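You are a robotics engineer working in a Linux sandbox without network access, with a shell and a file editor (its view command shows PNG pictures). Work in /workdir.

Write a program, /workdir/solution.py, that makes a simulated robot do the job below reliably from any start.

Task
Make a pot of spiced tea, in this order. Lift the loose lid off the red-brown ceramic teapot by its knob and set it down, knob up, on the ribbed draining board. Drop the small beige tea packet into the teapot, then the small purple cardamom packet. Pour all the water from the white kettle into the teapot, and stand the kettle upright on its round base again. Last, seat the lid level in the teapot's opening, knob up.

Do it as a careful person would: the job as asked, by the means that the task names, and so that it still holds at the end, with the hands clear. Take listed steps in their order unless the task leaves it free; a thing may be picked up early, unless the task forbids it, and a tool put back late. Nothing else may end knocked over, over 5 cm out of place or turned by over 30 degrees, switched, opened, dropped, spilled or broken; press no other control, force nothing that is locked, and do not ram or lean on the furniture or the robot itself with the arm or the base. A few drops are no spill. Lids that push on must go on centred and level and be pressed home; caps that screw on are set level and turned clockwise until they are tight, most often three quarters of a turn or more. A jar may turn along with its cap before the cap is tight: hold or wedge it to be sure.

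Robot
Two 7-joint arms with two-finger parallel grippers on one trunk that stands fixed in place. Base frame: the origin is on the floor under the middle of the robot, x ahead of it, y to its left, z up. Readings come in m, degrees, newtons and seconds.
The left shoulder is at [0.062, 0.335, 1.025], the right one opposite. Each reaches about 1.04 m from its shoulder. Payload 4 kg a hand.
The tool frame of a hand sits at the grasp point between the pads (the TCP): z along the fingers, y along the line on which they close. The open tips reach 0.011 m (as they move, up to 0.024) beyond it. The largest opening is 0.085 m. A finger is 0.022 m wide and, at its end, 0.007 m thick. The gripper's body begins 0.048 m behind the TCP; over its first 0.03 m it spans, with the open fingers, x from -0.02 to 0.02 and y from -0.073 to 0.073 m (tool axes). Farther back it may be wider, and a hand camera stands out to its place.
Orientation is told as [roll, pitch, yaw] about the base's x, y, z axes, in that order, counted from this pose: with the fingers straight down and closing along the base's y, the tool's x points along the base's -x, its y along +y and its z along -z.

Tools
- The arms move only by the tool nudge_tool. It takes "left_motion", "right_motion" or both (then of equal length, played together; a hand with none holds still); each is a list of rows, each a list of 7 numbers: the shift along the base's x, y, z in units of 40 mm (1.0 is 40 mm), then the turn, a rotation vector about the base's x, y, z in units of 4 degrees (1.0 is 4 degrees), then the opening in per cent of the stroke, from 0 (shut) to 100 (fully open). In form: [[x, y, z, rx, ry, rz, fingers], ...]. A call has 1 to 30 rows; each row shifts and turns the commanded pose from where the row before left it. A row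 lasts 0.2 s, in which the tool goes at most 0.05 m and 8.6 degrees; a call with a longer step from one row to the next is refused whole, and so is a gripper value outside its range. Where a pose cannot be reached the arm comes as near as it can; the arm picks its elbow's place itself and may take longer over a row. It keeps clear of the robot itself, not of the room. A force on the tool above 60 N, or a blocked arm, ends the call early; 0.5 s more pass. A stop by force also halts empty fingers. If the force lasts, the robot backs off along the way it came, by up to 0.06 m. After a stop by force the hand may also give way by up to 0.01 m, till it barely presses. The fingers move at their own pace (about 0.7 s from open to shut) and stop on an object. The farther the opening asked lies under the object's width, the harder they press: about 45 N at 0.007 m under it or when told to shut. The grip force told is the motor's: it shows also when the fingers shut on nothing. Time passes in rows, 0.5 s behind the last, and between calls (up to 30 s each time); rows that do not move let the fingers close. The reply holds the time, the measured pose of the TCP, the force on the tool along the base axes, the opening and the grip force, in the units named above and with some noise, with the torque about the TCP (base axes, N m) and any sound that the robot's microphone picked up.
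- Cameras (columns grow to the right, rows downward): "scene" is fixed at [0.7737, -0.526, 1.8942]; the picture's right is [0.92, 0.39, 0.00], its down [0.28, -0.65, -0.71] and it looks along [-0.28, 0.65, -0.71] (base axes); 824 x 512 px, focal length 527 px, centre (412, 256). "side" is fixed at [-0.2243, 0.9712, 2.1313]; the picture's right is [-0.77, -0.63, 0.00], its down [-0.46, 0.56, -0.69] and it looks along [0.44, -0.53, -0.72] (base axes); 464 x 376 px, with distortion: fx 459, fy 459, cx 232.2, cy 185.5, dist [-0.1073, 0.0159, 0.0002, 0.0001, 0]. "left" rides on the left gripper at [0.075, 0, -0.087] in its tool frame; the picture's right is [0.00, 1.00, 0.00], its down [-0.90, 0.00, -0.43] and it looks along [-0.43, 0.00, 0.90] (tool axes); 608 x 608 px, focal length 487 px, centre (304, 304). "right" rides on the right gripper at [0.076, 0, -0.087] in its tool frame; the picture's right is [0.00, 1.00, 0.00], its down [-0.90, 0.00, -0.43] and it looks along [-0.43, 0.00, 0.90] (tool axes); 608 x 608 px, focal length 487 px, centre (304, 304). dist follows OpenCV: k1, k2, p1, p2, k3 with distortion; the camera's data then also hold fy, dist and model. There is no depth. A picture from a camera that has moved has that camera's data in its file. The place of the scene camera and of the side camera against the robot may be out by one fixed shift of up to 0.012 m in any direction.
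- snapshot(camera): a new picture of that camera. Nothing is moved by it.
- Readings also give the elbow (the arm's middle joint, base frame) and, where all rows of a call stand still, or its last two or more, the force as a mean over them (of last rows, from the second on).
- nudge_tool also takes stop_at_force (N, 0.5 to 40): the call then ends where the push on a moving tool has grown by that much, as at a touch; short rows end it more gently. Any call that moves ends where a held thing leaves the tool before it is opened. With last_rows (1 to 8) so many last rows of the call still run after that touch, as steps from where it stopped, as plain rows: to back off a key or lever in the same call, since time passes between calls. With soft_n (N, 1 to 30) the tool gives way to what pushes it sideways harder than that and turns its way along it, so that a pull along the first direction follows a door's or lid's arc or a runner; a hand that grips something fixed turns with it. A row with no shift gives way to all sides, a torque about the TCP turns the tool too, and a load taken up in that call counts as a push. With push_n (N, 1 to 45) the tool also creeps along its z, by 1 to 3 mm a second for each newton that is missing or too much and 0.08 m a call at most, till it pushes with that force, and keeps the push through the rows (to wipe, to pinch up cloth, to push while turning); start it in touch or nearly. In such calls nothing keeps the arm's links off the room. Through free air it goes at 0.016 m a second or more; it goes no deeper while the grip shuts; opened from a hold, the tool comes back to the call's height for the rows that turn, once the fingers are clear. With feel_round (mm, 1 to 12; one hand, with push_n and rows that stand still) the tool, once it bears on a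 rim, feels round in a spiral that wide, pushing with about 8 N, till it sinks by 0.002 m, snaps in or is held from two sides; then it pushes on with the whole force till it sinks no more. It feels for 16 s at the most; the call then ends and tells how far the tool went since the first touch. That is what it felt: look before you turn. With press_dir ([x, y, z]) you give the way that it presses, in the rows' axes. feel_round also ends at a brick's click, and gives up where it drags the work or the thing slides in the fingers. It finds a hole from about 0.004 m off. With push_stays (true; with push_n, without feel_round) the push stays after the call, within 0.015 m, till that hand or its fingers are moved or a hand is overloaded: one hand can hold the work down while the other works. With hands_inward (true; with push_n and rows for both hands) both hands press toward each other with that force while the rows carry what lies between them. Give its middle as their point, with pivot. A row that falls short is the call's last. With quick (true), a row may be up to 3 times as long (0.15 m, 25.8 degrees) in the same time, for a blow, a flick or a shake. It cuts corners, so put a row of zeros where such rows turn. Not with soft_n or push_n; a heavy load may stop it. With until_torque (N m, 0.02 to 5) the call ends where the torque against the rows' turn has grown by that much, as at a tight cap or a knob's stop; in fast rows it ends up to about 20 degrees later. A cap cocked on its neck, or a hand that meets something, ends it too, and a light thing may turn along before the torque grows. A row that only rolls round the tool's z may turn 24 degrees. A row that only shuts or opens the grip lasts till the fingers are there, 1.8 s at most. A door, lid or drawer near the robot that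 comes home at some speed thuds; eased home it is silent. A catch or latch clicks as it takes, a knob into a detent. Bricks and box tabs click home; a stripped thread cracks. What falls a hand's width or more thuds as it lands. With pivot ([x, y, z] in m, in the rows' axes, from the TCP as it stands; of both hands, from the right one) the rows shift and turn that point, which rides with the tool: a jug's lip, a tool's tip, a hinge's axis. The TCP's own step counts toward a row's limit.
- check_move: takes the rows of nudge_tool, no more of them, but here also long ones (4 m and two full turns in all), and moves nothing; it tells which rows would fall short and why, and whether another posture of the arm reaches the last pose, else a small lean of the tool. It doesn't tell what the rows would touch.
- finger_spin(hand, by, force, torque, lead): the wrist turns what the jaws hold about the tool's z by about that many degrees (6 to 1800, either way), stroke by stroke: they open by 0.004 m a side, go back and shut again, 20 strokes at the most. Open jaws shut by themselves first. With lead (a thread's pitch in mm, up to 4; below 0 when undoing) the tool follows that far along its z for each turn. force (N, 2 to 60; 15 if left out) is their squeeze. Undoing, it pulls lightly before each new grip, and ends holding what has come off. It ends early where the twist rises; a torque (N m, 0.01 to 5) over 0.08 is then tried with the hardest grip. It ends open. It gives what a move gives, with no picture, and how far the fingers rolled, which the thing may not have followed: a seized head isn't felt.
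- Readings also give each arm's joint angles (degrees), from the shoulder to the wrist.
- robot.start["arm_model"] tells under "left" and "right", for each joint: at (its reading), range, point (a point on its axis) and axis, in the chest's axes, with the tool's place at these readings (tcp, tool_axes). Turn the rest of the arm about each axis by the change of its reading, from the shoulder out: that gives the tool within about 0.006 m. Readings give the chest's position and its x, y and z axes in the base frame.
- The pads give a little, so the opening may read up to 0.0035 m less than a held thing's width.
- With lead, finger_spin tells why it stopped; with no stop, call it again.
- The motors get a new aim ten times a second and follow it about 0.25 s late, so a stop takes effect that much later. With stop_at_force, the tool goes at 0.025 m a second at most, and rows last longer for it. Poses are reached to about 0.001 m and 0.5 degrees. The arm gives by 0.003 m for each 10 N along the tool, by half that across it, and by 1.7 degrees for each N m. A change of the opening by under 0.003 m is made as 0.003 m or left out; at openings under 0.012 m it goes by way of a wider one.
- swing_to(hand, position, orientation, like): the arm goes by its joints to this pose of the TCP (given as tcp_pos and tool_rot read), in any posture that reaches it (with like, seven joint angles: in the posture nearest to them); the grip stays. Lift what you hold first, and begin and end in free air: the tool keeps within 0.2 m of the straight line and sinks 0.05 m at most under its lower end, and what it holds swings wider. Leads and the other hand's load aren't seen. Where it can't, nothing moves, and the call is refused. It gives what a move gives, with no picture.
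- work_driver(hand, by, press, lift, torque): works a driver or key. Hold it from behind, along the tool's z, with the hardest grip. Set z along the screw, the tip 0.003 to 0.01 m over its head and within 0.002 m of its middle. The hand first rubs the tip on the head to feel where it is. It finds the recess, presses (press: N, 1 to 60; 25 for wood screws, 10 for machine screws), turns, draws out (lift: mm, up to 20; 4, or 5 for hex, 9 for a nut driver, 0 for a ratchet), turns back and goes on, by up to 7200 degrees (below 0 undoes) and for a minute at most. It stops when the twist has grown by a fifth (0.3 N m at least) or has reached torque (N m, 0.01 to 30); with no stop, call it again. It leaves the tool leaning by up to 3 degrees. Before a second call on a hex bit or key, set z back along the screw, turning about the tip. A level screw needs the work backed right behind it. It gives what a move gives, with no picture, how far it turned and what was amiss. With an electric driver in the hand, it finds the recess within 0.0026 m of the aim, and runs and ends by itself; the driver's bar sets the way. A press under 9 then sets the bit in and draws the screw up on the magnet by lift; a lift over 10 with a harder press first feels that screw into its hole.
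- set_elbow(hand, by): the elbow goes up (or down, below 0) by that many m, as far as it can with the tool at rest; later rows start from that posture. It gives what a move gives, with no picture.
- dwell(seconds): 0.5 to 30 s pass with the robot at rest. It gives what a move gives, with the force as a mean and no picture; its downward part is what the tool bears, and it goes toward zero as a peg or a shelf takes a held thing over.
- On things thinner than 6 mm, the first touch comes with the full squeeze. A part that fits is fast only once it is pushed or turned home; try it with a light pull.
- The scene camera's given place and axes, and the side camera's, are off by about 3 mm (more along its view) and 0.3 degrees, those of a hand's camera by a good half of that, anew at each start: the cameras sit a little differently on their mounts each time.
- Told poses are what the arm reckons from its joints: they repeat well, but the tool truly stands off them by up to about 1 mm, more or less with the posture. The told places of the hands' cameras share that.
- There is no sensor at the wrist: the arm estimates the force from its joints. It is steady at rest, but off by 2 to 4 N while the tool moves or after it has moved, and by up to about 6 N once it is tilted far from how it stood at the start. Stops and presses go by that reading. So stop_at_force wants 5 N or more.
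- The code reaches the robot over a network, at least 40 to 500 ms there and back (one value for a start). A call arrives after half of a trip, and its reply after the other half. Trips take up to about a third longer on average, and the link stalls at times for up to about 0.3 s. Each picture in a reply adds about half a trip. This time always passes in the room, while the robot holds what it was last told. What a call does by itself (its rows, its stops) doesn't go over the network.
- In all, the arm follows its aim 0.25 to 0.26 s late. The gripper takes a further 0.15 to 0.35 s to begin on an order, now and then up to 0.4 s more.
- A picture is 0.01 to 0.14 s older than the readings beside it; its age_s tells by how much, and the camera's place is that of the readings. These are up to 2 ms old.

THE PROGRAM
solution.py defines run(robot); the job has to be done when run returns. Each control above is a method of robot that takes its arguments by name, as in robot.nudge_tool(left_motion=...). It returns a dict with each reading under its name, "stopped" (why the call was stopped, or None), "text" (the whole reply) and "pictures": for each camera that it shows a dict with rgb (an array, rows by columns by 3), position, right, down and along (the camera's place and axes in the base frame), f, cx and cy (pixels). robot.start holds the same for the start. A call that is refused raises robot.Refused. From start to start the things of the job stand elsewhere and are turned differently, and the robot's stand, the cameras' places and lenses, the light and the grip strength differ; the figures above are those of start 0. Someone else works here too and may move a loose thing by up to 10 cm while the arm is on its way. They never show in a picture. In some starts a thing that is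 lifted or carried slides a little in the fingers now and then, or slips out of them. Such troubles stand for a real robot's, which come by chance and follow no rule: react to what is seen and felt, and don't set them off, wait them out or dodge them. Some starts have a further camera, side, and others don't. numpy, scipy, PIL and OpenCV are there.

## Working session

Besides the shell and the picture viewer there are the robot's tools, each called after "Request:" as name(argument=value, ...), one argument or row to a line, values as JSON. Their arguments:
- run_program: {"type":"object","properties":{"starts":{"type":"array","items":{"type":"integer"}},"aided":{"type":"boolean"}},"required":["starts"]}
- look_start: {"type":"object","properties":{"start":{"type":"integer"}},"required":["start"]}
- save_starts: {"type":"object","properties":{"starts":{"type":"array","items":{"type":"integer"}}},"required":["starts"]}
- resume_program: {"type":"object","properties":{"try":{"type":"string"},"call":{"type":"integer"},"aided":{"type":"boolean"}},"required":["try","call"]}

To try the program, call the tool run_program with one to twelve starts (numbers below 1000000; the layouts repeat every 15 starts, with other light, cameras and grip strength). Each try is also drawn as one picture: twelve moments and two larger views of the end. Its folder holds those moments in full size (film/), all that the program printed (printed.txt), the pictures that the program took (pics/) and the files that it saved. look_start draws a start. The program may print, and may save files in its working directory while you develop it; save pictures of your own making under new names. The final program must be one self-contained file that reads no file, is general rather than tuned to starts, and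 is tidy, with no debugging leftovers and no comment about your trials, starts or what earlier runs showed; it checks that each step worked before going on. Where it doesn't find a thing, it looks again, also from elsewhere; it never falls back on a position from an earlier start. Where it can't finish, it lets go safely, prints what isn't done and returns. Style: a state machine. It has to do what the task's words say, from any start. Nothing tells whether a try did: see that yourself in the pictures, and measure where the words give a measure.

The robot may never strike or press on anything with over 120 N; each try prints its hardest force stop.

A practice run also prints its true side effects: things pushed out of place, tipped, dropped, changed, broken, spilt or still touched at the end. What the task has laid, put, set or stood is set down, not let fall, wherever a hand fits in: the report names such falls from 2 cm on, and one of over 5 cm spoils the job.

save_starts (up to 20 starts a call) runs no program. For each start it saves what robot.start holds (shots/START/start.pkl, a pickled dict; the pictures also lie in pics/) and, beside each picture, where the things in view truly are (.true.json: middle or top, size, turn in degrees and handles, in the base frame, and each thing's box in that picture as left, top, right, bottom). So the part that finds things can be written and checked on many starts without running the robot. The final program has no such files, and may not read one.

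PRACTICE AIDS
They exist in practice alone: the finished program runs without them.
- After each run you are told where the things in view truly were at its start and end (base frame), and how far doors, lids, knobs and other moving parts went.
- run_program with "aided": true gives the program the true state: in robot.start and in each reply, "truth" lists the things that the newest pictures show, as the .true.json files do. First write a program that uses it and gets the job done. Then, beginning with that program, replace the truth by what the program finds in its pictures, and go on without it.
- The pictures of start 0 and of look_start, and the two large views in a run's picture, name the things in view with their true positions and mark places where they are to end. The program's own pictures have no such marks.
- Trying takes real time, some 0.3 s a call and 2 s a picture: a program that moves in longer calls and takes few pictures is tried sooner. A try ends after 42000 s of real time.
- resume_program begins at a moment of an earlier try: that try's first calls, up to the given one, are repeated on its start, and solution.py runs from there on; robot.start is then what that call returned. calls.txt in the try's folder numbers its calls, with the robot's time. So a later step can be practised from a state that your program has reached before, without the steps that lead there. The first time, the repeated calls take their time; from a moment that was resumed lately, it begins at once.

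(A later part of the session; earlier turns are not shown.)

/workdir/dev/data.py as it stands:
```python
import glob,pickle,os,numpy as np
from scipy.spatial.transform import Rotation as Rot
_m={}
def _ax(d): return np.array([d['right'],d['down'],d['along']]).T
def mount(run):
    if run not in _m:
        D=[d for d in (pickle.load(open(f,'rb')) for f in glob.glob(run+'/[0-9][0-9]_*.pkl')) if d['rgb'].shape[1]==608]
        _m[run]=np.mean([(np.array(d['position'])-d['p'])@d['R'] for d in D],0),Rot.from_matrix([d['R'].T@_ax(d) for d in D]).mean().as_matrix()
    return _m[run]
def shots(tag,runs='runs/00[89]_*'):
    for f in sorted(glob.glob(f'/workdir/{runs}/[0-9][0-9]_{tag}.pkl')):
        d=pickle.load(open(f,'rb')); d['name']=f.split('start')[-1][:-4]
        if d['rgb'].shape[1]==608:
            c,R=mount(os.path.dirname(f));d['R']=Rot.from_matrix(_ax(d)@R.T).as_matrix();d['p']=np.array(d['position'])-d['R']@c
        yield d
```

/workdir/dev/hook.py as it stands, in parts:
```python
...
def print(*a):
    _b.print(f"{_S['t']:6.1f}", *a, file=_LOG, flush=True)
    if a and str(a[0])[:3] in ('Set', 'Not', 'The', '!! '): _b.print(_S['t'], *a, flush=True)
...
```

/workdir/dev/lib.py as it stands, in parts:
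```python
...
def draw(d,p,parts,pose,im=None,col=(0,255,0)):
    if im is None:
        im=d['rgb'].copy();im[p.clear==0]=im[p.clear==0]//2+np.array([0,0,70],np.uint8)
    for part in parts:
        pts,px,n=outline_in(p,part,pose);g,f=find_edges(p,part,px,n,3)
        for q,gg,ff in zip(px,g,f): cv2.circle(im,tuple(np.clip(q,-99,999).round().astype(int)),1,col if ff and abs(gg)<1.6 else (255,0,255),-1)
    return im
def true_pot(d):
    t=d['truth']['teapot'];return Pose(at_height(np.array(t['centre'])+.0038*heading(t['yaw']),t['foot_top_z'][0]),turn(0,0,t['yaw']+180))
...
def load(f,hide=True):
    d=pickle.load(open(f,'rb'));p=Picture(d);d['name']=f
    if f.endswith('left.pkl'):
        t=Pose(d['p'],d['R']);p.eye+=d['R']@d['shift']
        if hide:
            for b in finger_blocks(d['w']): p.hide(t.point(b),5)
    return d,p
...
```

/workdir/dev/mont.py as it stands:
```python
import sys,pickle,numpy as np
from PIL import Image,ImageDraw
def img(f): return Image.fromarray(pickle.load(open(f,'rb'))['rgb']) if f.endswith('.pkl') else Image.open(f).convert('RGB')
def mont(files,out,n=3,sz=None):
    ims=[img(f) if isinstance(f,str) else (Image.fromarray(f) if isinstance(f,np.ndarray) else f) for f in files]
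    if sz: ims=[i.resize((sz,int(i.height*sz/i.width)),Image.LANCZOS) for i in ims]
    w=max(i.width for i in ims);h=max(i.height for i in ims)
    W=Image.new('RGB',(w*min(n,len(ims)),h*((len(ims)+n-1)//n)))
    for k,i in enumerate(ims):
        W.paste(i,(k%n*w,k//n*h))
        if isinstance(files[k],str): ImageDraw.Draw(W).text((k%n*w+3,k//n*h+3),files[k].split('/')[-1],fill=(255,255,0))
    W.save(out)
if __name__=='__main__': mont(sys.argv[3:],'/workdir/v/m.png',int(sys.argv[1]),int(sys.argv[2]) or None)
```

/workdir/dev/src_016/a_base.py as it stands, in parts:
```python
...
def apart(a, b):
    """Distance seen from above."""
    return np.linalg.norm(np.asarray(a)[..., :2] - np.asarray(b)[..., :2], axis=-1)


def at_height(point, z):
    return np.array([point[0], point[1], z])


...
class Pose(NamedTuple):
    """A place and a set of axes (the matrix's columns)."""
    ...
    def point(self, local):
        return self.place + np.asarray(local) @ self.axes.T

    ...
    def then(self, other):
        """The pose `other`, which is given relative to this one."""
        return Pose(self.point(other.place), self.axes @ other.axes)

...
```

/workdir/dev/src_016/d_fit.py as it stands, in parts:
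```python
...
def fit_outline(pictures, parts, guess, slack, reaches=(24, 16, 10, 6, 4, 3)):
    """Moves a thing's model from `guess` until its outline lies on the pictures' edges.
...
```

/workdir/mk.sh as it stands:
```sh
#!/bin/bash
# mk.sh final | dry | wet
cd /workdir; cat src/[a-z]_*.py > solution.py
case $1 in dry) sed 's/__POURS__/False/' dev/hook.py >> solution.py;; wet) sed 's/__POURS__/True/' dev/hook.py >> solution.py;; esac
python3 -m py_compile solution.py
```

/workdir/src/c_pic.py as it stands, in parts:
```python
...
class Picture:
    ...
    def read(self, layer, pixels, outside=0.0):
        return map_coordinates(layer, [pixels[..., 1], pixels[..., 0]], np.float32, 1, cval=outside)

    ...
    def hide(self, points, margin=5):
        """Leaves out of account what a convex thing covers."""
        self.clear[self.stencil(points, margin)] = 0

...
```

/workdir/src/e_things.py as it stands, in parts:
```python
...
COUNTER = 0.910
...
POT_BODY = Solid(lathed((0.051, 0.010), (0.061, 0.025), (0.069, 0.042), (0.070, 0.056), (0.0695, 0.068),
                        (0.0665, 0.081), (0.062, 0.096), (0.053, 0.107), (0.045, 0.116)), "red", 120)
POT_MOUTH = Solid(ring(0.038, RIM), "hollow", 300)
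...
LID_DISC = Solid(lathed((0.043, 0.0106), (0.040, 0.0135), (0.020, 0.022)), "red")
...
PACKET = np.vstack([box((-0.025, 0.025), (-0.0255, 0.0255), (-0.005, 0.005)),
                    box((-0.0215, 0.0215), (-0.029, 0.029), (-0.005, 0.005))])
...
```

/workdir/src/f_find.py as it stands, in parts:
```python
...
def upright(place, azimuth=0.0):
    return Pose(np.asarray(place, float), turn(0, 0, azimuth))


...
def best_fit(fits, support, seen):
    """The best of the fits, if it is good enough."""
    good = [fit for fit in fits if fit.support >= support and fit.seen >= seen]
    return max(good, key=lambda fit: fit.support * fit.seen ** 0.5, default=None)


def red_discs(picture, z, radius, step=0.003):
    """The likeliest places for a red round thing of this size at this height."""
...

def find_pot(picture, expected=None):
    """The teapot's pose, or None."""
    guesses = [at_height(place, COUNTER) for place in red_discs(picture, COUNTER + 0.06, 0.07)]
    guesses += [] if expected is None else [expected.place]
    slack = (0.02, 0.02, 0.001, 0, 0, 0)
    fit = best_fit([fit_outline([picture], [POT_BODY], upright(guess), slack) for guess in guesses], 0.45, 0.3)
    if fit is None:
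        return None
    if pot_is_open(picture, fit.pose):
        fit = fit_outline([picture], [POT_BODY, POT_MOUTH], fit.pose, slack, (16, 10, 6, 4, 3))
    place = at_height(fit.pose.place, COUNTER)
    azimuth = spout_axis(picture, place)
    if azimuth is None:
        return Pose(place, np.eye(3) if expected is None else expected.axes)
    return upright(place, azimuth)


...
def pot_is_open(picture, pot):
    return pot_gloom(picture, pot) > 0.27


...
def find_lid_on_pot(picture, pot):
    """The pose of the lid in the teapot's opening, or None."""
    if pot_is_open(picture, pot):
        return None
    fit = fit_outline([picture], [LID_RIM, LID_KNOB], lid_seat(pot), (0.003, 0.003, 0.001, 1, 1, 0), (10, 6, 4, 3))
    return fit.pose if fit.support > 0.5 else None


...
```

```bash
cd /workdir; cat > t45.py <<'E'
exec(open('dev/lib.py').read())
from PIL import Image
ims=[]
def prep(f):
    d,p=load(f)
    if d['held']=='lid': p.hide(Pose(d['p'],d['R']).then(Pose(*d['hold'])).point(LID_DISC.points),8)
    return d,p
for n in ['054','055','057']:
    d,p=prep(f'runs/018_start7/{n}_seat_lid_left.pkl');T=true_pot(d)
    for g in [at_height(q,COUNTER) for q in red_discs(p,COUNTER+.06,.07)]+[T.place]:
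        F=fit_outline([p],[POT_BODY],upright(g),(0.02,0.02,0.001,0,0,0));print(n,(F.pose.place-T.place)*1000,round(F.support,2),round(F.seen,2))
    ims.append(draw(d,p,[POT_BODY],T))
Image.fromarray(np.hstack(ims)).save('v/a.png')
print('all seat_lid first pictures')
for r in sorted(glob.glob('runs/01[678]_*')):
    fs=sorted(glob.glob(r+'/*_seat_lid_left.pkl'))
    if not fs: continue
    try: d,p=prep(fs[0])
    except Exception as e: print(r,e);continue
    T=true_pot(d);F=fit_outline([p],[POT_BODY],upright(T.place),(0.02,0.02,0.001,0,0,0));print(r,(F.pose.place-T.place)*1000,round(F.support,2),round(F.seen,2))
E
python3 t45.py
```

```text
054 [-4.7 -0.5 -0.1] 0.58 0.59
054 [-4.7 -0.5 -0.1] 0.58 0.59
055 [-4.8 -1.4 -0.1] 0.45 0.57
055 [-4.8 -1.4 -0.1] 0.45 0.57
057 [-3.4 -1.9  0.1] 0.55 0.59
057 [-3.4 -1.9  0.1] 0.55 0.59
all seat_lid first pictures
runs/016_start22 [-4.  -1.1 -0.3] 0.72 0.62
runs/016_start23 [-3.2  0.1 -0.1] 0.7 0.62
runs/016_start31 [-4.4 -1.1 -0. ] 0.79 0.65
runs/016_start34 [-2.4 -2.   0.3] 0.66 0.61
runs/016_start35 [-5.4  0.3  0. ] 0.82 0.66
runs/016_start37 [-4.1  0.5 -0.2] 0.57 0.64
runs/016_start38 [-4.  -0.3 -0.3] 0.73 0.66
runs/016_start39 [-4.9  0.4 -0.3] 0.85 0.65
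runs/016_start40 [-2.8 -0.4 -0.1] 0.72 0.62
runs/016_start41 [-3.9 -0.7 -0.5] 0.68 0.61
runs/016_start42 [-2.9  1.6 -0.1] 0.75 0.66
runs/016_start43 [-4.3 -0.8 -0.2] 0.69 0.64
runs/017_start22 [-3.8 -0.6 -0.5] 0.79 0.61
runs/017_start35 [-5.6  0.1 -0. ] 0.79 0.65
runs/017_start40 [-2.9 -0.4 -0.1] 0.72 0.62
runs/017_start44 [-4.6  0.1 -0.3] 0.72 0.67
runs/017_start45 [-3.9 -1.4 -0.4] 0.77 0.66
runs/017_start46 [-4.1  0.8  0. ] 0.88 0.65
runs/018_start2 [-3.3 -0.8  0.1] 0.9 0.66
runs/018_start7 [-3.7 -1.3  0.1] 0.53 0.6
```

View /workdir/v/a.png

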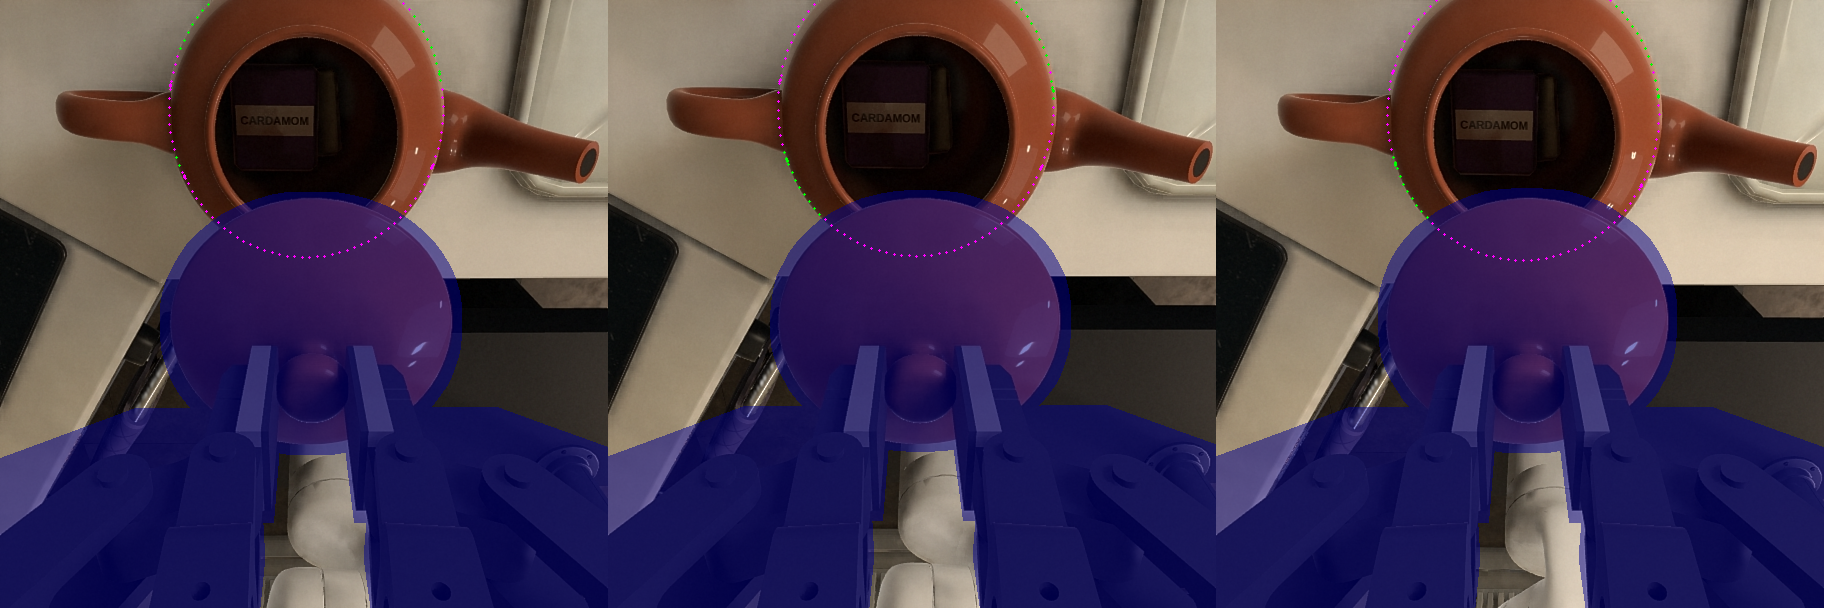

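```bash
cd /workdir; cp src/f_find.py dev/f_find_018.py; python3 - <<'E'
f='src/f_find.py';s=open(f).read()
old=s[s.index('def find_pot('):s.index('    place = at_height(fit.pose.place, COUNTER)')]
new='''def fit_pot(picture, guess):
    """Fits the teapot's body and, if the lid is off, its mouth as well."""
    slack = (0.02, 0.02, 0.001, 0, 0, 0)
    body = fit_outline([picture], [POT_BODY], upright(guess), slack)
    if body.support < 0.35 or not pot_is_open(picture, body.pose):
        return body
    whole = fit_outline([picture], [POT_BODY, POT_MOUTH], body.pose, slack, (16, 10, 6, 4, 3))
    return body._replace(pose=whole.pose, support=max(body.support, whole.support - 0.15))


def find_pot(picture, expected=None):
    """The teapot's pose, or None."""
    guesses = [at_height(place, COUNTER) for place in red_discs(picture, COUNTER + 0.06, 0.07)]
    guesses += [] if expected is None else [expected.place]
    fit = best_fit([fit_pot(picture, guess) for guess in guesses], 0.45, 0.3)
    if fit is None:
        return None
'''
open(f,'w').write(s.replace(old,new))
open('dev/old_find_pot.py','w').write(old.replace('def find_pot','def old_find_pot')+'    return fit.pose\n')
E
cat > t46.py <<'E'
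exec(open('dev/lib.py').read()); exec(open('dev/old_find_pot.py').read())
from multiprocessing import Pool
def one(f):
    d,p=load(f)
    if 'teapot' not in d['truth']: return None
    if d['held'] in('lid','beige','purple') and f.endswith('left.pkl'):
        p.hide(Pose(d['p'],d['R']).then(Pose(*d['hold'])).point(LID_DISC.points if d['held']=='lid' else PACKET),8)
    T=true_pot(d);e=lambda r:None if r is None else round(float(apart(r.place,T.place))*1000,1)
    return f,e(old_find_pot(p,T)),e(find_pot(p,T))
fs=[f for f in sorted(glob.glob('runs/01[78]_*/*.pkl')+glob.glob('runs/016_start3*/*.pkl')) if any(k in f for k in('survey','lid','drop','check_packet','check_water','scene'))]
with Pool(4) as P: R=[r for r in P.map(one,fs) if r]
print(len(R),'found old',sum(r[1] is not None for r in R),'new',sum(r[2] is not None for r in R))
for r in R:
    if (r[1] is None)!=(r[2] is None) or (r[1] is not None and abs(r[1]-r[2])>1.5): print(r)
print('bad new',[r for r in R if r[2] is not None and r[2]>15])
E
nproc; time OMP_NUM_THREADS=1 timeout 560 python3 t46.py
```

```text
2
495 found old 327 new 338
('runs/016_start31/014_drop_packet_left.pkl', None, 1.0)
('runs/016_start31/024_drop_packet_left.pkl', None, 1.0)
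('runs/016_start37/014_drop_packet_left.pkl', None, 1.3)
('runs/016_start37/022_drop_packet_left.pkl', None, 1.7)
('runs/016_start38/022_drop_packet_left.pkl', None, 2.6)
('runs/017_start40/014_drop_packet_left.pkl', None, 2.0)
('runs/017_start46/017_drop_packet_left.pkl', None, 0.8)
('runs/017_start46/025_drop_packet_left.pkl', None, 0.7)
('runs/018_start4/014_drop_packet_left.pkl', None, 2.8)
('runs/018_start4/022_drop_packet_left.pkl', None, 3.0)
('runs/018_start7/055_seat_lid_left.pkl', None, 1.0)
bad new [('runs/016_start31/016_check_packet_scene.pkl', 17.9, 17.9), ('runs/016_start31/026_check_packet_scene.pkl', 17.9, 17.9), ('runs/016_start31/033_pour_scene.pkl', 17.9, 17.9), ('runs/016_start31/036_pour_scene.pkl', 17.3, 17.3), ('runs/016_start31/039_pour_scene.pkl', 18.1, 18.1), ('runs/016_start31/054_check_water_scene.pkl', 17.5, 17.5), ('runs/017_start22/017_check_packet_side.pkl', 19.1, 19.1), ('runs/017_start22/027_check_packet_side.pkl', 18.7, 18.7), ('runs/017_start45/016_check_packet_scene.pkl', 16.0, 16.0), ('runs/017_start45/024_check_packet_scene.pkl', 15.6, 15.6), ('runs/017_start45/025_check_packet_side.pkl', 262.5, 262.5), ('runs/017_start45/031_pour_scene.pkl', 15.3, 15.4), ('runs/017_start45/034_pour_scene.pkl', 15.4, 15.5), ('runs/017_start46/019_check_packet_scene.pkl', 18.8, 18.8), ('runs/017_start46/027_check_packet_scene.pkl', 18.6, 18.6), ('runs/017_start46/034_pour_scene.pkl', 18.4, 18.4), ('runs/017_start46/037_pour_scene.pkl', 18.4, 18.4), ('runs/017_start46/040_pour_scene.pkl', 18.1, 18.1)]
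real	0m44.416s
user	1m23.243s
sys	0m3.470s
```

```bash
cd /workdir; ./mk.sh final; python3 - <<'E'
import ast,re,collections
s=open('solution.py').read();t=ast.parse(s)
print('lines',s.count('\n'),'long',[i+1 for i,l in enumerate(s.split('\n')) if len(l)>120],'trailing',[i+1 for i,l in enumerate(s.split('\n')) if l!=l.rstrip()])
words=collections.Counter(re.findall(r'[A-Za-z_]\w*',s))
defs=[n.name for n in ast.walk(t) if isinstance(n,(ast.FunctionDef,ast.ClassDef))]+[x.id for n in t.body if isinstance(n,ast.Assign) for x in n.targets if isinstance(x,ast.Name)]+[a.asname or a.name for n in t.body if isinstance(n,(ast.Import,ast.ImportFrom)) for a in n.names]
print('once',[d for d in defs if words[d]<2 and d.upper() not in words])
for n in ast.walk(t):
    if isinstance(n,ast.FunctionDef):
        st={x.id for x in ast.walk(n) if isinstance(x,ast.Name) and isinstance(x.ctx,ast.Store)}|{a.arg for a in n.args.args}
        ld={x.id for x in ast.walk(n) if isinstance(x,ast.Name) and isinstance(x.ctx,ast.Load)}
        if st-ld-{'_','self'}: print('unused',n.name,st-ld)
print(re.findall(r'\n{4,}',s).__len__(), [k for k in('truth','open(','pickle','start0') if k in s])
E
grep -n "open(" solution.py | head; cp solution.py dev/final_019.py; md5sum solution.py
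```

```text
lines 1301 long [] trailing []
once []
0 ['open(']
391:    if body.support < 0.35 or not pot_is_open(picture, body.pose):
427:def pot_is_open(picture, pot):
450:    if pot_is_open(picture, pot):
903:        if pot is None or pot_is_open(picture, pot):
6d4188a2ee7899957949e9f5fb9090a3  solution.py
```

Request:
run_program(
  starts=[47,48,49,50,51,52,53,54,55,56,57,58],
)

```text
start 47: the program ran to its end; ended at 436 s after 211 calls; force stops 0; side effects: none; picture: runs/019_start47/film.png
truly, at the start (base frame, m): teapot lid middle [0.464, 0.401, 1.039], turned -3.0 degrees; draining board top [0.6, 0.035, 0.918], turned 0.0 degrees; assam packet middle [0.729, -0.063, 0.925], turned -123.0 degrees; teapot middle [0.46, 0.401, 0.969], turned -3.0 degrees; cardamom packet middle [0.439, -0.074, 0.925], turned 157.0 degrees; kettle middle [0.79, 0.573, 1.024], turned -60.0 degrees; tap spout middle [0.736, -0.261, 1.179], turned to 0.0 degrees (shut 0.0, open 72.0); gas hob front left knob middle [0.334, 0.615, 0.93], turned to 0.0 degrees (shut 0.0, open 160.0)
truly, at the end (base frame, m): teapot lid middle [0.553, 0.053, 0.938], turned -3.0 degrees; draining board top [0.6, 0.035, 0.918], turned 0.0 degrees; assam packet middle [0.729, -0.063, 0.925], turned -123.0 degrees; teapot middle [0.46, 0.401, 0.969], turned -3.0 degrees; cardamom packet middle [0.439, -0.074, 0.925], turned 157.0 degrees; kettle middle [0.79, 0.573, 1.024], turned -60.0 degrees; gas hob front left knob middle [0.334, 0.615, 0.93], turned to 0.0 degrees (shut 0.0, open 160.0); tap spout middle [0.736, -0.261, 1.179], turned to 0.0 degrees (shut 0.0, open 72.0); gas hob back left knob middle [0.397, 0.714, 0.93], turned to 0.0 degrees (shut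 0.0, open 160.0); oven temperature dial middle [0.191, 0.526, 0.812], turned to 0.0 degrees (shut 0.0, open 260.0)
truly, parts that move: tap spout turns from 0 (shut) to 72 (open) degrees: 0 at the start, 0 to 0 on the way, 0 at the end; gas hob front left knob turns from 0 (shut) to 160 (open) degrees: 0 at the start, 0 to 0 on the way, 0 at the end; gas hob back left knob turns from 0 (shut) to 160 (open) degrees: 0 at the start, 0 to 0 on the way, 0 at the end; oven temperature dial turns from 0 (shut) to 260 (open) degrees: 0 at the start, 0 to 0 on the way, 0 at the end; kettle switch turns from 0 (shut) to 14 (open) degrees: 0 at the start, 0 to 0 on the way, 0 at the end; kettle lid turns from 0 (shut) to 82 (open) degrees: -0 at the start, -0 to -0 on the way, -0 at the end; toaster lever slides from 0 (shut) to 68 (open) mm: -0 at the start, -0 to -0 on the way, -0 at the end; corner cupboard drawer slides from 0 (shut) to 390 (open) mm: 0 at the start, 0 to 0 on the way, 0 at the end
Setback while trying to look round: beige: found nowhere
Setback while trying to look round: beige: found nowhere
Setback while trying to look round: beige: found nowhere
Setback while trying to take a packet: beige: not where it was
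Setback while trying to take a packet: beige: found nowhere
Setback while trying to take a packet: beige: found nowhere
Setback while trying to take a packet: beige: found nowhere
Setback while trying to take a packet: beige: found nowhere
Setback while trying to take a packet: beige: found nowhere
Setback while trying to take a packet: beige: found nowhere
Setback while trying to take a packet: beige: found nowhere
Not done: the tea packet in the teapot
Not done: the cardamom packet in the teapot
Not done: the water poured into the teapot
Not done: the kettle back on its base
Not done: the lid seated in the teapot

start 48: the program ran to its end; ended at 338 s after 153 calls; force stops 0; side effects: none; picture: runs/019_start48/film.png
truly, at the start (base frame, m): teapot lid middle [0.362, 0.419, 1.039], turned -39.0 degrees; draining board top [0.5, 0.085, 0.918], turned 0.0 degrees; assam packet middle [0.614, 0.0, 0.925], turned -42.0 degrees; teapot middle [0.359, 0.421, 0.969], turned -39.0 degrees; cardamom packet middle [0.331, 0.166, 0.925], turned -10.0 degrees; kettle middle [0.69, 0.623, 1.024], turned -60.0 degrees; tap spout middle [0.636, -0.211, 1.179], turned to 0.0 degrees (shut 0.0, open 72.0); cold tap middle [0.713, -0.285, 0.966], turned to 0.0 degrees (shut 0.0, open 80.0); hot tap middle [0.713, -0.155, 0.966], turned to 0.0 degrees (shut 0.0, open 80.0); sink plug middle [0.68, -0.11, 0.933], turned 0.0 degrees
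truly, at the end (base frame, m): teapot lid middle [0.363, 0.421, 1.039], turned -43.0 degrees; draining board top [0.5, 0.085, 0.918], turned 0.0 degrees; assam packet middle [0.363, 0.424, 0.944], turned -94.0 degrees; teapot middle [0.359, 0.421, 0.969], turned -39.0 degrees; cardamom packet middle [0.346, 0.419, 0.955], turned -172.0 degrees; kettle middle [0.691, 0.623, 1.024], turned -60.0 degrees; kettle base top [0.674, 0.651, 0.927], turned 0.0 degrees; tap spout middle [0.636, -0.211, 1.179], turned to 0.0 degrees (shut 0.0, open 72.0); gas hob front left knob middle [0.234, 0.665, 0.93], turned to 0.0 degrees (shut 0.0, open 160.0); cold tap middle [0.713, -0.285, 0.966], turned to 0.0 degrees (shut 0.0, open 80.0); hot tap middle [0.713, -0.155, 0.966], turned to 0.0 degrees (shut 0.0, open 80.0); sink plug middle [0.68, -0.11, 0.933], turned 0.0 degrees; gas hob back left knob middle [0.297, 0.764, 0.93], turned to 0.0 degrees (shut 0.0, open 160.0)
truly, parts that move: tap spout turns from 0 (shut) to 72 (open) degrees: 0 at the start, 0 to 0 on the way, 0 at the end; cold tap turns from 0 (shut) to 80 (open) degrees: 0 at the start, 0 to 0 on the way, 0 at the end; hot tap turns from 0 (shut) to 80 (open) degrees: 0 at the start, 0 to 0 on the way, 0 at the end; gas hob front left knob turns from 0 (shut) to 160 (open) degrees: 0 at the start, 0 to 0 on the way, 0 at the end; kettle switch turns from 0 (shut) to 14 (open) degrees: 0 at the start, 0 to 0 on the way, 0 at the end; toaster lever slides from 0 (shut) to 68 (open) mm: -0 at the start, -0 to -0 on the way, -0 at the end; kettle lid turns from 0 (shut) to 82 (open) degrees: -0 at the start, -0 to -0 on the way, -0 at the end; gas hob back left knob turns from 0 (shut) to 160 (open) degrees: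 0 at the start, 0 to 0 on the way, 0 at the end
The tea is made.

start 49: the program ran to its end; ended at 274 s after 153 calls; force stops 0; side effects: none; picture: runs/019_start49/film.png
truly, at the start (base frame, m): teapot lid middle [0.408, 0.417, 1.039], turned -166.0 degrees; draining board top [0.55, 0.135, 0.918], turned 0.0 degrees; assam packet middle [0.697, 0.054, 0.925], turned -151.0 degrees; teapot middle [0.411, 0.418, 0.969], turned -166.0 degrees; cardamom packet middle [0.418, 0.13, 0.925], turned 58.0 degrees; kettle middle [0.74, 0.673, 1.024], turned -60.0 degrees; tap spout middle [0.686, -0.161, 1.179], turned to 0.0 degrees (shut 0.0, open 72.0); cold tap middle [0.763, -0.235, 0.966], turned to 0.0 degrees (shut 0.0, open 80.0); gas hob front left knob middle [0.284, 0.715, 0.93], turned to 0.0 degrees (shut 0.0, open 160.0)
truly, at the end (base frame, m): teapot lid middle [0.408, 0.418, 1.039], turned -166.0 degrees; draining board top [0.55, 0.135, 0.918], turned 0.0 degrees; teapot middle [0.412, 0.418, 0.969], turned -166.0 degrees; kettle middle [0.742, 0.673, 1.024], turned -60.0 degrees; tap spout middle [0.686, -0.161, 1.179], turned to 0.0 degrees (shut 0.0, open 72.0); cold tap middle [0.763, -0.235, 0.966], turned to 0.0 degrees (shut 0.0, open 80.0)
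truly, parts that move: tap spout turns from 0 (shut) to 72 (open) degrees: 0 at the start, 0 to 0 on the way, 0 at the end; cold tap turns from 0 (shut) to 80 (open) degrees: 0 at the start, 0 to 0 on the way, 0 at the end; gas hob front left knob turns from 0 (shut) to 160 (open) degrees: 0 at the start, 0 to 0 on the way, 0 at the end; toaster lever slides from 0 (shut) to 68 (open) mm: -0 at the start, -0 to -0 on the way, -0 at the end; kettle switch turns from 0 (shut) to 14 (open) degrees: 0 at the start, 0 to 0 on the way, 0 at the end; corner cupboard drawer slides from 0 (shut) to 390 (open) mm: 0 at the start, 0 to 0 on the way, 0 at the end; kettle lid turns from 0 (shut) to 82 (open) degrees: -0 at the start, -0 to -0 on the way, -0 at the end; toaster browning dial turns from 0 (shut) to 250 (open) degrees: 100 at the start, 100 to 100 on the way, 100 at the end
The tea is made.

start 50: the program ran to its end; ended at 269 s after 163 calls; force stops 0; side effects: none; picture: runs/019_start50/film.png
truly, at the start (base frame, m): teapot lid middle [0.398, 0.443, 1.039], turned -19.0 degrees; draining board top [0.55, 0.085, 0.918], turned 0.0 degrees; assam packet middle [0.602, 0.028, 0.925], turned -67.0 degrees; teapot middle [0.395, 0.444, 0.969], turned -19.0 degrees; cardamom packet middle [0.494, 0.089, 0.925], turned -25.0 degrees; kettle middle [0.74, 0.623, 1.024], turned -60.0 degrees; tap spout middle [0.686, -0.211, 1.179], turned to 0.0 degrees (shut 0.0, open 72.0); cold tap middle [0.763, -0.285, 0.966], turned to 0.0 degrees (shut 0.0, open 80.0); gas hob front left knob middle [0.284, 0.665, 0.93], turned to 0.0 degrees (shut 0.0, open 160.0)
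truly, at the end (base frame, m): teapot lid middle [0.399, 0.443, 1.039], turned -18.0 degrees; draining board top [0.55, 0.085, 0.918], turned 0.0 degrees; teapot middle [0.395, 0.444, 0.969], turned -19.0 degrees; kettle middle [0.738, 0.624, 1.024], turned -59.0 degrees; kettle base top [0.724, 0.651, 0.927], turned 0.0 degrees; tap spout middle [0.686, -0.211, 1.179], turned to 0.0 degrees (shut 0.0, open 72.0); gas hob front left knob middle [0.284, 0.665, 0.93], turned to 0.0 degrees (shut 0.0, open 160.0); cold tap middle [0.763, -0.285, 0.966], turned to 0.0 degrees (shut 0.0, open 80.0); gas hob back left knob middle [0.347, 0.764, 0.93], turned to 0.0 degrees (shut 0.0, open 160.0)
truly, parts that move: tap spout turns from 0 (shut) to 72 (open) degrees: 0 at the start, 0 to 0 on the way, 0 at the end; cold tap turns from 0 (shut) to 80 (open) degrees: 0 at the start, 0 to 0 on the way, 0 at the end; gas hob front left knob turns from 0 (shut) to 160 (open) degrees: 0 at the start, 0 to 0 on the way, 0 at the end; kettle switch turns from 0 (shut) to 14 (open) degrees: 0 at the start, 0 to 0 on the way, 0 at the end; kettle lid turns from 0 (shut) to 82 (open) degrees: -0 at the start, -0 to -0 on the way, -0 at the end; toaster lever slides from 0 (shut) to 68 (open) mm: -0 at the start, -0 to -0 on the way, -0 at the end; gas hob back left knob turns from 0 (shut) to 160 (open) degrees: 0 at the start, 0 to 0 on the way, 0 at the end; toaster cancel button slides from 0 (shut) to 2 (open) mm: -0 at the start, -0 to -0 on the way, -0 at the end
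Setback while trying to take the lid by its knob: lid: moved by 0.079 m
The tea is made.

start 51: the program ran to its end; ended at 329 s after 195 calls; force stops 0; side effects: none; picture: runs/019_start51/film.png
truly, at the start (base frame, m): teapot lid middle [0.426, 0.463, 1.039], turned -97.0 degrees; draining board top [0.55, 0.085, 0.918], turned 0.0 degrees; assam packet middle [0.722, 0.219, 0.925], turned 71.0 degrees; teapot middle [0.426, 0.467, 0.969], turned -97.0 degrees; cardamom packet middle [0.497, 0.053, 0.925], turned 151.0 degrees; kettle middle [0.74, 0.623, 1.024], turned -60.0 degrees; tap spout middle [0.686, -0.211, 1.179], turned to 0.0 degrees (shut 0.0, open 72.0); cold tap middle [0.763, -0.285, 0.966], turned to 0.0 degrees (shut 0.0, open 80.0)
truly, at the end (base frame, m): teapot lid middle [0.428, 0.461, 1.039], turned -87.0 degrees; draining board top [0.55, 0.085, 0.918], turned 0.0 degrees; teapot middle [0.427, 0.466, 0.969], turned -97.0 degrees; kettle middle [0.739, 0.625, 1.024], turned -59.0 degrees; kettle base top [0.724, 0.651, 0.927], turned 0.0 degrees; tap spout middle [0.686, -0.211, 1.179], turned to 0.0 degrees (shut 0.0, open 72.0); gas hob front left knob middle [0.284, 0.665, 0.93], turned to 0.0 degrees (shut 0.0, open 160.0); cold tap middle [0.763, -0.285, 0.966], turned to 0.0 degrees (shut 0.0, open 80.0); gas hob back left knob middle [0.347, 0.764, 0.93], turned to 0.0 degrees (shut 0.0, open 160.0)
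truly, parts that move: tap spout turns from 0 (shut) to 72 (open) degrees: 0 at the start, 0 to 0 on the way, 0 at the end; cold tap turns from 0 (shut) to 80 (open) degrees: 0 at the start, 0 to 0 on the way, 0 at the end; gas hob front left knob turns from 0 (shut) to 160 (open) degrees: 0 at the start, 0 to 0 on the way, 0 at the end; kettle switch turns from 0 (shut) to 14 (open) degrees: 0 at the start, 0 to 0 on the way, 0 at the end; kettle lid turns from 0 (shut) to 82 (open) degrees: -0 at the start, -0 to -0 on the way, -0 at the end; toaster lever slides from 0 (shut) to 68 (open) mm: -0 at the start, -0 to -0 on the way, -0 at the end; gas hob back left knob turns from 0 (shut) to 160 (open) degrees: 0 at the start, 0 to 0 on the way, 0 at the end; corner cupboard drawer slides from 0 (shut) to 390 (open) mm: 0 at the start, 0 to 0 on the way, 0 at the end
Setback while trying to take a packet: purple: moved by 0.058 m
Setback while trying to take a packet: purple: moved by 0.024 m
Setback while trying to take a packet: purple: not in the fingers
The tea is made.

start 52: the program ran to its end; ended at 289 s after 163 calls; force stops 0; side effects: none; picture: runs/019_start52/film.png
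truly, at the start (base frame, m): teapot lid middle [0.423, 0.358, 1.039], turned 86.0 degrees; draining board top [0.6, 0.035, 0.918], turned 0.0 degrees; assam packet middle [0.541, 0.11, 0.925], turned -43.0 degrees; teapot middle [0.423, 0.354, 0.969], turned 86.0 degrees; cardamom packet middle [0.418, 0.093, 0.925], turned -98.0 degrees; kettle middle [0.79, 0.573, 1.024], turned -60.0 degrees; tap spout middle [0.736, -0.261, 1.179], turned to 0.0 degrees (shut 0.0, open 72.0); gas hob front left knob middle [0.334, 0.615, 0.93], turned to 0.0 degrees (shut 0.0, open 160.0)
truly, at the end (base frame, m): teapot lid middle [0.422, 0.356, 1.039], turned 85.0 degrees; draining board top [0.6, 0.035, 0.918], turned 0.0 degrees; teapot middle [0.423, 0.354, 0.969], turned 86.0 degrees; kettle middle [0.791, 0.574, 1.024], turned -60.0 degrees; kettle base top [0.774, 0.601, 0.927], turned 0.0 degrees; gas hob front left knob middle [0.334, 0.615, 0.93], turned to 0.0 degrees (shut 0.0, open 160.0); tap spout middle [0.736, -0.261, 1.179], turned to 0.0 degrees (shut 0.0, open 72.0); gas hob back left knob middle [0.397, 0.714, 0.93], turned to 0.0 degrees (shut 0.0, open 160.0); oven temperature dial middle [0.191, 0.526, 0.812], turned to 0.0 degrees (shut 0.0, open 260.0)
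truly, parts that move: tap spout turns from 0 (shut) to 72 (open) degrees: 0 at the start, 0 to 0 on the way, 0 at the end; gas hob front left knob turns from 0 (shut) to 160 (open) degrees: 0 at the start, 0 to 0 on the way, 0 at the end; gas hob back left knob turns from 0 (shut) to 160 (open) degrees: 0 at the start, 0 to 0 on the way, 0 at the end; kettle switch turns from 0 (shut) to 14 (open) degrees: 0 at the start, 0 to 0 on the way, 0 at the end; toaster lever slides from 0 (shut) to 68 (open) mm: -0 at the start, -0 to -0 on the way, -0 at the end; kettle lid turns from 0 (shut) to 82 (open) degrees: -0 at the start, -0 to -0 on the way, -0 at the end; corner cupboard drawer slides from 0 (shut) to 390 (open) mm: 0 at the start, 0 to 0 on the way, 0 at the end; oven temperature dial turns from 0 (shut) to 260 (open) degrees: 0 at the start, 0 to 0 on the way, 0 at the end
Setback while trying to take a packet: purple: moved by 0.053 m
The tea is made.

start 53: the program ran to its end; ended at 257 s after 153 calls; force stops 0; side effects: none; picture: runs/019_start53/film.png
truly, at the start (base frame, m): teapot lid middle [0.466, 0.417, 1.039], turned -79.0 degrees; draining board top [0.6, 0.085, 0.918], turned 0.0 degrees; assam packet middle [0.461, 0.098, 0.925], turned 131.0 degrees; teapot middle [0.465, 0.421, 0.969], turned -79.0 degrees; cardamom packet middle [0.637, 0.113, 0.925], turned -102.0 degrees; kettle middle [0.79, 0.623, 1.024], turned -60.0 degrees; tap spout middle [0.736, -0.211, 1.179], turned to 0.0 degrees (shut 0.0, open 72.0); gas hob front left knob middle [0.334, 0.665, 0.93], turned to 0.0 degrees (shut 0.0, open 160.0)
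truly, at the end (base frame, m): teapot lid middle [0.465, 0.415, 1.039], turned -78.0 degrees; draining board top [0.6, 0.085, 0.918], turned 0.0 degrees; teapot middle [0.465, 0.421, 0.969], turned -79.0 degrees; kettle middle [0.791, 0.624, 1.024], turned -60.0 degrees; gas hob front left knob middle [0.334, 0.665, 0.93], turned to 0.0 degrees (shut 0.0, open 160.0); tap spout middle [0.736, -0.211, 1.179], turned to 0.0 degrees (shut 0.0, open 72.0); oven temperature dial middle [0.191, 0.576, 0.812], turned to 0.0 degrees (shut 0.0, open 260.0)
truly, parts that move: tap spout turns from 0 (shut) to 72 (open) degrees: 0 at the start, 0 to 0 on the way, 0 at the end; gas hob front left knob turns from 0 (shut) to 160 (open) degrees: 0 at the start, 0 to 0 on the way, 0 at the end; kettle switch turns from 0 (shut) to 14 (open) degrees: 0 at the start, 0 to 0 on the way, 0 at the end; toaster lever slides from 0 (shut) to 68 (open) mm: -0 at the start, -0 to -0 on the way, -0 at the end; kettle lid turns from 0 (shut) to 82 (open) degrees: -0 at the start, -0 to -0 on the way, -0 at the end; gas hob back left knob turns from 0 (shut) to 160 (open) degrees: 0 at the start, 0 to 0 on the way, 0 at the end; corner cupboard drawer slides from 0 (shut) to 390 (open) mm: 0 at the start, 0 to 0 on the way, 0 at the end; toaster browning dial turns from 0 (shut) to 250 (open) degrees: 100 at the start, 100 to 100 on the way, 100 at the end
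The tea is made.

start 54: the program ran to its end; ended at 268 s after 163 calls; force stops 0; side effects: none; picture: runs/019_start54/film.png
truly, at the start (base frame, m): teapot lid middle [0.379, 0.361, 1.039], turned -8.0 degrees; draining board top [0.55, 0.085, 0.918], turned 0.0 degrees; assam packet middle [0.486, 0.129, 0.925], turned -50.0 degrees; teapot middle [0.375, 0.361, 0.969], turned -8.0 degrees; cardamom packet middle [0.429, -0.004, 0.925], turned -23.0 degrees; kettle middle [0.74, 0.623, 1.024], turned -60.0 degrees; tap spout middle [0.686, -0.211, 1.179], turned to 0.0 degrees (shut 0.0, open 72.0); cold tap middle [0.763, -0.285, 0.966], turned to 0.0 degrees (shut 0.0, open 80.0)
truly, at the end (base frame, m): teapot lid middle [0.381, 0.36, 1.039], turned -8.0 degrees; draining board top [0.55, 0.085, 0.918], turned 0.0 degrees; assam packet middle [0.372, 0.368, 0.944], turned -108.0 degrees; teapot middle [0.375, 0.362, 0.969], turned -8.0 degrees; cardamom packet middle [0.377, 0.377, 0.956], turned -19.0 degrees; kettle middle [0.741, 0.624, 1.024], turned -60.0 degrees; kettle base top [0.724, 0.651, 0.927], turned 0.0 degrees; tap spout middle [0.686, -0.211, 1.179], turned to 0.0 degrees (shut 0.0, open 72.0); gas hob front left knob middle [0.284, 0.665, 0.93], turned to 0.0 degrees (shut 0.0, open 160.0); cold tap middle [0.763, -0.285, 0.966], turned to 0.0 degrees (shut 0.0, open 80.0); gas hob back left knob middle [0.347, 0.764, 0.93], turned to 0.0 degrees (shut 0.0, open 160.0)
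truly, parts that move: tap spout turns from 0 (shut) to 72 (open) degrees: 0 at the start, 0 to 0 on the way, 0 at the end; cold tap turns from 0 (shut) to 80 (open) degrees: 0 at the start, 0 to 0 on the way, 0 at the end; gas hob front left knob turns from 0 (shut) to 160 (open) degrees: 0 at the start, 0 to 0 on the way, 0 at the end; toaster lever slides from 0 (shut) to 68 (open) mm: -0 at the start, -0 to -0 on the way, -0 at the end; kettle switch turns from 0 (shut) to 14 (open) degrees: 0 at the start, 0 to 0 on the way, 0 at the end; corner cupboard drawer slides from 0 (shut) to 390 (open) mm: 0 at the start, 0 to 0 on the way, 0 at the end; toaster cancel button slides from 0 (shut) to 2 (open) mm: -0 at the start, -0 to -0 on the way, -0 at the end; oven temperature dial turns from 0 (shut) to 260 (open) degrees: 0 at the start, 0 to 0 on the way, 0 at the end
Setback while trying to take a packet: purple: turned
The tea is made.

start 55: the program ran to its end; ended at 298 s after 153 calls; force stops 0; side effects: none; picture: runs/019_start55/film.png
truly, at the start (base frame, m): teapot lid middle [0.439, 0.45, 1.039], turned 74.0 degrees; draining board top [0.55, 0.085, 0.918], turned 0.0 degrees; assam packet middle [0.744, 0.214, 0.925], turned -121.0 degrees; teapot middle [0.438, 0.447, 0.969], turned 74.0 degrees; cardamom packet middle [0.511, 0.152, 0.925], turned 11.0 degrees; kettle middle [0.74, 0.623, 1.024], turned -60.0 degrees; tap spout middle [0.686, -0.211, 1.179], turned to 0.0 degrees (shut 0.0, open 72.0); cold tap middle [0.763, -0.285, 0.966], turned to 0.0 degrees (shut 0.0, open 80.0)
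truly, at the end (base frame, m): teapot lid middle [0.441, 0.45, 1.039], turned 75.0 degrees; draining board top [0.55, 0.085, 0.918], turned 0.0 degrees; teapot middle [0.438, 0.447, 0.969], turned 74.0 degrees; cardamom packet middle [0.441, 0.463, 0.955], turned -113.0 degrees; kettle middle [0.741, 0.622, 1.024], turned -60.0 degrees; tap spout middle [0.686, -0.211, 1.179], turned to 0.0 degrees (shut 0.0, open 72.0); gas hob front left knob middle [0.284, 0.665, 0.93], turned to 0.0 degrees (shut 0.0, open 160.0); cold tap middle [0.763, -0.285, 0.966], turned to 0.0 degrees (shut 0.0, open 80.0); gas hob back left knob middle [0.347, 0.764, 0.93], turned to 0.0 degrees (shut 0.0, open 160.0)
truly, parts that move: tap spout turns from 0 (shut) to 72 (open) degrees: 0 at the start, 0 to 0 on the way, 0 at the end; cold tap turns from 0 (shut) to 80 (open) degrees: 0 at the start, 0 to 0 on the way, 0 at the end; gas hob front left knob turns from 0 (shut) to 160 (open) degrees: 0 at the start, 0 to 0 on the way, 0 at the end; kettle switch turns from 0 (shut) to 14 (open) degrees: 0 at the start, 0 to 0 on the way, 0 at the end; kettle lid turns from 0 (shut) to 82 (open) degrees: -0 at the start, -0 to -0 on the way, -0 at the end; toaster lever slides from 0 (shut) to 68 (open) mm: -0 at the start, -0 to -0 on the way, -0 at the end; gas hob back left knob turns from 0 (shut) to 160 (open) degrees: 0 at the start, 0 to 0 on the way, 0 at the end; corner cupboard drawer slides from 0 (shut) to 390 (open) mm: 0 at the start, 0 to 0 on the way, 0 at the end
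The tea is made.

start 56: the program ran to its end; ended at 325 s after 153 calls; force stops 0; side effects: none; picture: runs/019_start56/film.png
truly, at the start (base frame, m): teapot lid middle [0.489, 0.495, 1.039], turned 107.0 degrees; draining board top [0.6, 0.085, 0.918], turned 0.0 degrees; assam packet middle [0.712, 0.229, 0.925], turned 179.0 degrees; teapot middle [0.49, 0.492, 0.969], turned 107.0 degrees; cardamom packet middle [0.571, 0.223, 0.925], turned -14.0 degrees; kettle middle [0.79, 0.623, 1.024], turned -60.0 degrees; tap spout middle [0.736, -0.211, 1.179], turned to 0.0 degrees (shut 0.0, open 72.0); gas hob front left knob middle [0.334, 0.665, 0.93], turned to 0.0 degrees (shut 0.0, open 160.0)
truly, at the end (base frame, m): teapot lid middle [0.489, 0.493, 1.039], turned 105.0 degrees; draining board top [0.6, 0.085, 0.918], turned 0.0 degrees; teapot middle [0.49, 0.492, 0.969], turned 107.0 degrees; cardamom packet middle [0.497, 0.505, 0.957], turned 150.0 degrees; kettle middle [0.791, 0.626, 1.024], turned -60.0 degrees; gas hob front left knob middle [0.334, 0.665, 0.93], turned to 0.0 degrees (shut 0.0, open 160.0); tap spout middle [0.736, -0.211, 1.179], turned to 0.0 degrees (shut 0.0, open 72.0); oven temperature dial middle [0.191, 0.576, 0.812], turned to 0.0 degrees (shut 0.0, open 260.0)
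truly, parts that move: tap spout turns from 0 (shut) to 72 (open) degrees: 0 at the start, 0 to 0 on the way, 0 at the end; gas hob front left knob turns from 0 (shut) to 160 (open) degrees: 0 at the start, 0 to 0 on the way, 0 at the end; kettle switch turns from 0 (shut) to 14 (open) degrees: 0 at the start, 0 to 0 on the way, 0 at the end; kettle lid turns from 0 (shut) to 82 (open) degrees: -0 at the start, -0 to -0 on the way, -0 at the end; gas hob back left knob turns from 0 (shut) to 160 (open) degrees: 0 at the start, 0 to 0 on the way, 0 at the end; toaster lever slides from 0 (shut) to 68 (open) mm: -0 at the start, -0 to -0 on the way, -0 at the end; toaster cancel button slides from 0 (shut) to 2 (open) mm: -0 at the start, -0 to -0 on the way, -0 at the end; corner cupboard drawer slides from 0 (shut) to 390 (open) mm: 0 at the start, 0 to 0 on the way, 0 at the end
The tea is made.

start 57: the program ran to its end; ended at 287 s after 154 calls; force stops 0; side effects: none; picture: runs/019_start57/film.png
truly, at the start (base frame, m): teapot lid middle [0.463, 0.433, 1.039], turned -109.0 degrees; draining board top [0.6, 0.085, 0.918], turned 0.0 degrees; assam packet middle [0.788, 0.081, 0.925], turned 56.0 degrees; teapot middle [0.464, 0.436, 0.969], turned -109.0 degrees; cardamom packet middle [0.488, 0.134, 0.925], turned 82.0 degrees; kettle middle [0.79, 0.623, 1.024], turned -60.0 degrees; tap spout middle [0.736, -0.211, 1.179], turned to 0.0 degrees (shut 0.0, open 72.0)
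truly, at the end (base frame, m): teapot lid middle [0.464, 0.434, 1.039], turned -109.0 degrees; draining board top [0.6, 0.085, 0.918], turned 0.0 degrees; teapot middle [0.464, 0.436, 0.969], turned -109.0 degrees; kettle middle [0.791, 0.623, 1.024], turned -60.0 degrees; gas hob front left knob middle [0.334, 0.665, 0.93], turned to 0.0 degrees (shut 0.0, open 160.0); tap spout middle [0.736, -0.211, 1.179], turned to 0.0 degrees (shut 0.0, open 72.0); oven temperature dial middle [0.191, 0.576, 0.812], turned to 0.0 degrees (shut 0.0, open 260.0)
truly, parts that move: tap spout turns from 0 (shut) to 72 (open) degrees: 0 at the start, 0 to 0 on the way, 0 at the end; gas hob front left knob turns from 0 (shut) to 160 (open) degrees: 0 at the start, 0 to 0 on the way, 0 at the end; kettle switch turns from 0 (shut) to 14 (open) degrees: 0 at the start, 0 to 0 on the way, 0 at the end; toaster lever slides from 0 (shut) to 68 (open) mm: -0 at the start, -0 to -0 on the way, -0 at the end; kettle lid turns from 0 (shut) to 82 (open) degrees: -0 at the start, -0 to -0 on the way, -0 at the end; gas hob back left knob turns from 0 (shut) to 160 (open) degrees: 0 at the start, 0 to 0 on the way, 0 at the end; corner cupboard drawer slides from 0 (shut) to 390 (open) mm: 0 at the start, 0 to 0 on the way, 0 at the end; oven temperature dial turns from 0 (shut) to 260 (open) degrees: 0 at the start, 0 to 0 on the way, 0 at the end
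The tea is made.

start 58: the program ran to its end; ended at 301 s after 153 calls; force stops 0; side effects: none; picture: runs/019_start58/film.png
truly, at the start (base frame, m): teapot lid middle [0.35, 0.426, 1.039], turned -96.0 degrees; draining board top [0.5, 0.085, 0.918], turned 0.0 degrees; assam packet middle [0.41, 0.086, 0.925], turned 25.0 degrees; teapot middle [0.35, 0.43, 0.969], turned -96.0 degrees; cardamom packet middle [0.484, 0.202, 0.925], turned 171.0 degrees; kettle middle [0.69, 0.623, 1.024], turned -60.0 degrees; tap spout middle [0.636, -0.211, 1.179], turned to 0.0 degrees (shut 0.0, open 72.0); cold tap middle [0.713, -0.285, 0.966], turned to 0.0 degrees (shut 0.0, open 80.0); hot tap middle [0.713, -0.155, 0.966], turned to 0.0 degrees (shut 0.0, open 80.0); sink plug middle [0.68, -0.11, 0.933], turned 0.0 degrees
truly, at the end (base frame, m): teapot lid middle [0.35, 0.427, 1.039], turned -96.0 degrees; draining board top [0.5, 0.085, 0.918], turned 0.0 degrees; teapot middle [0.35, 0.43, 0.969], turned -96.0 degrees; kettle middle [0.692, 0.623, 1.024], turned -60.0 degrees; kettle base top [0.674, 0.651, 0.927], turned 0.0 degrees; tap spout middle [0.636, -0.211, 1.179], turned to 0.0 degrees (shut 0.0, open 72.0); gas hob front left knob middle [0.234, 0.665, 0.93], turned to 0.0 degrees (shut 0.0, open 160.0); cold tap middle [0.713, -0.285, 0.966], turned to 0.0 degrees (shut 0.0, open 80.0); hot tap middle [0.713, -0.155, 0.966], turned to 0.0 degrees (shut 0.0, open 80.0); sink plug middle [0.68, -0.11, 0.933], turned 0.0 degrees; gas hob back left knob middle [0.297, 0.764, 0.93], turned to 0.0 degrees (shut 0.0, open 160.0)
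truly, parts that move: tap spout turns from 0 (shut) to 72 (open) degrees: 0 at the start, 0 to 0 on the way, 0 at the end; cold tap turns from 0 (shut) to 80 (open) degrees: 0 at the start, 0 to 0 on the way, 0 at the end; hot tap turns from 0 (shut) to 80 (open) degrees: 0 at the start, 0 to 0 on the way, 0 at the end; gas hob front left knob turns from 0 (shut) to 160 (open) degrees: 0 at the start, 0 to 0 on the way, 0 at the end; kettle switch turns from 0 (shut) to 14 (open) degrees: 0 at the start, 0 to 0 on the way, 0 at the end; toaster lever slides from 0 (shut) to 68 (open) mm: -0 at the start, -0 to -0 on the way, -0 at the end; kettle lid turns from 0 (shut) to 82 (open) degrees: -0 at the start, -0 to -0 on the way, -0 at the end; gas hob back left knob turns from 0 (shut) to 160 (open) degrees: 0 at the start, 0 to 0 on the way, 0 at the end
The tea is made.
```

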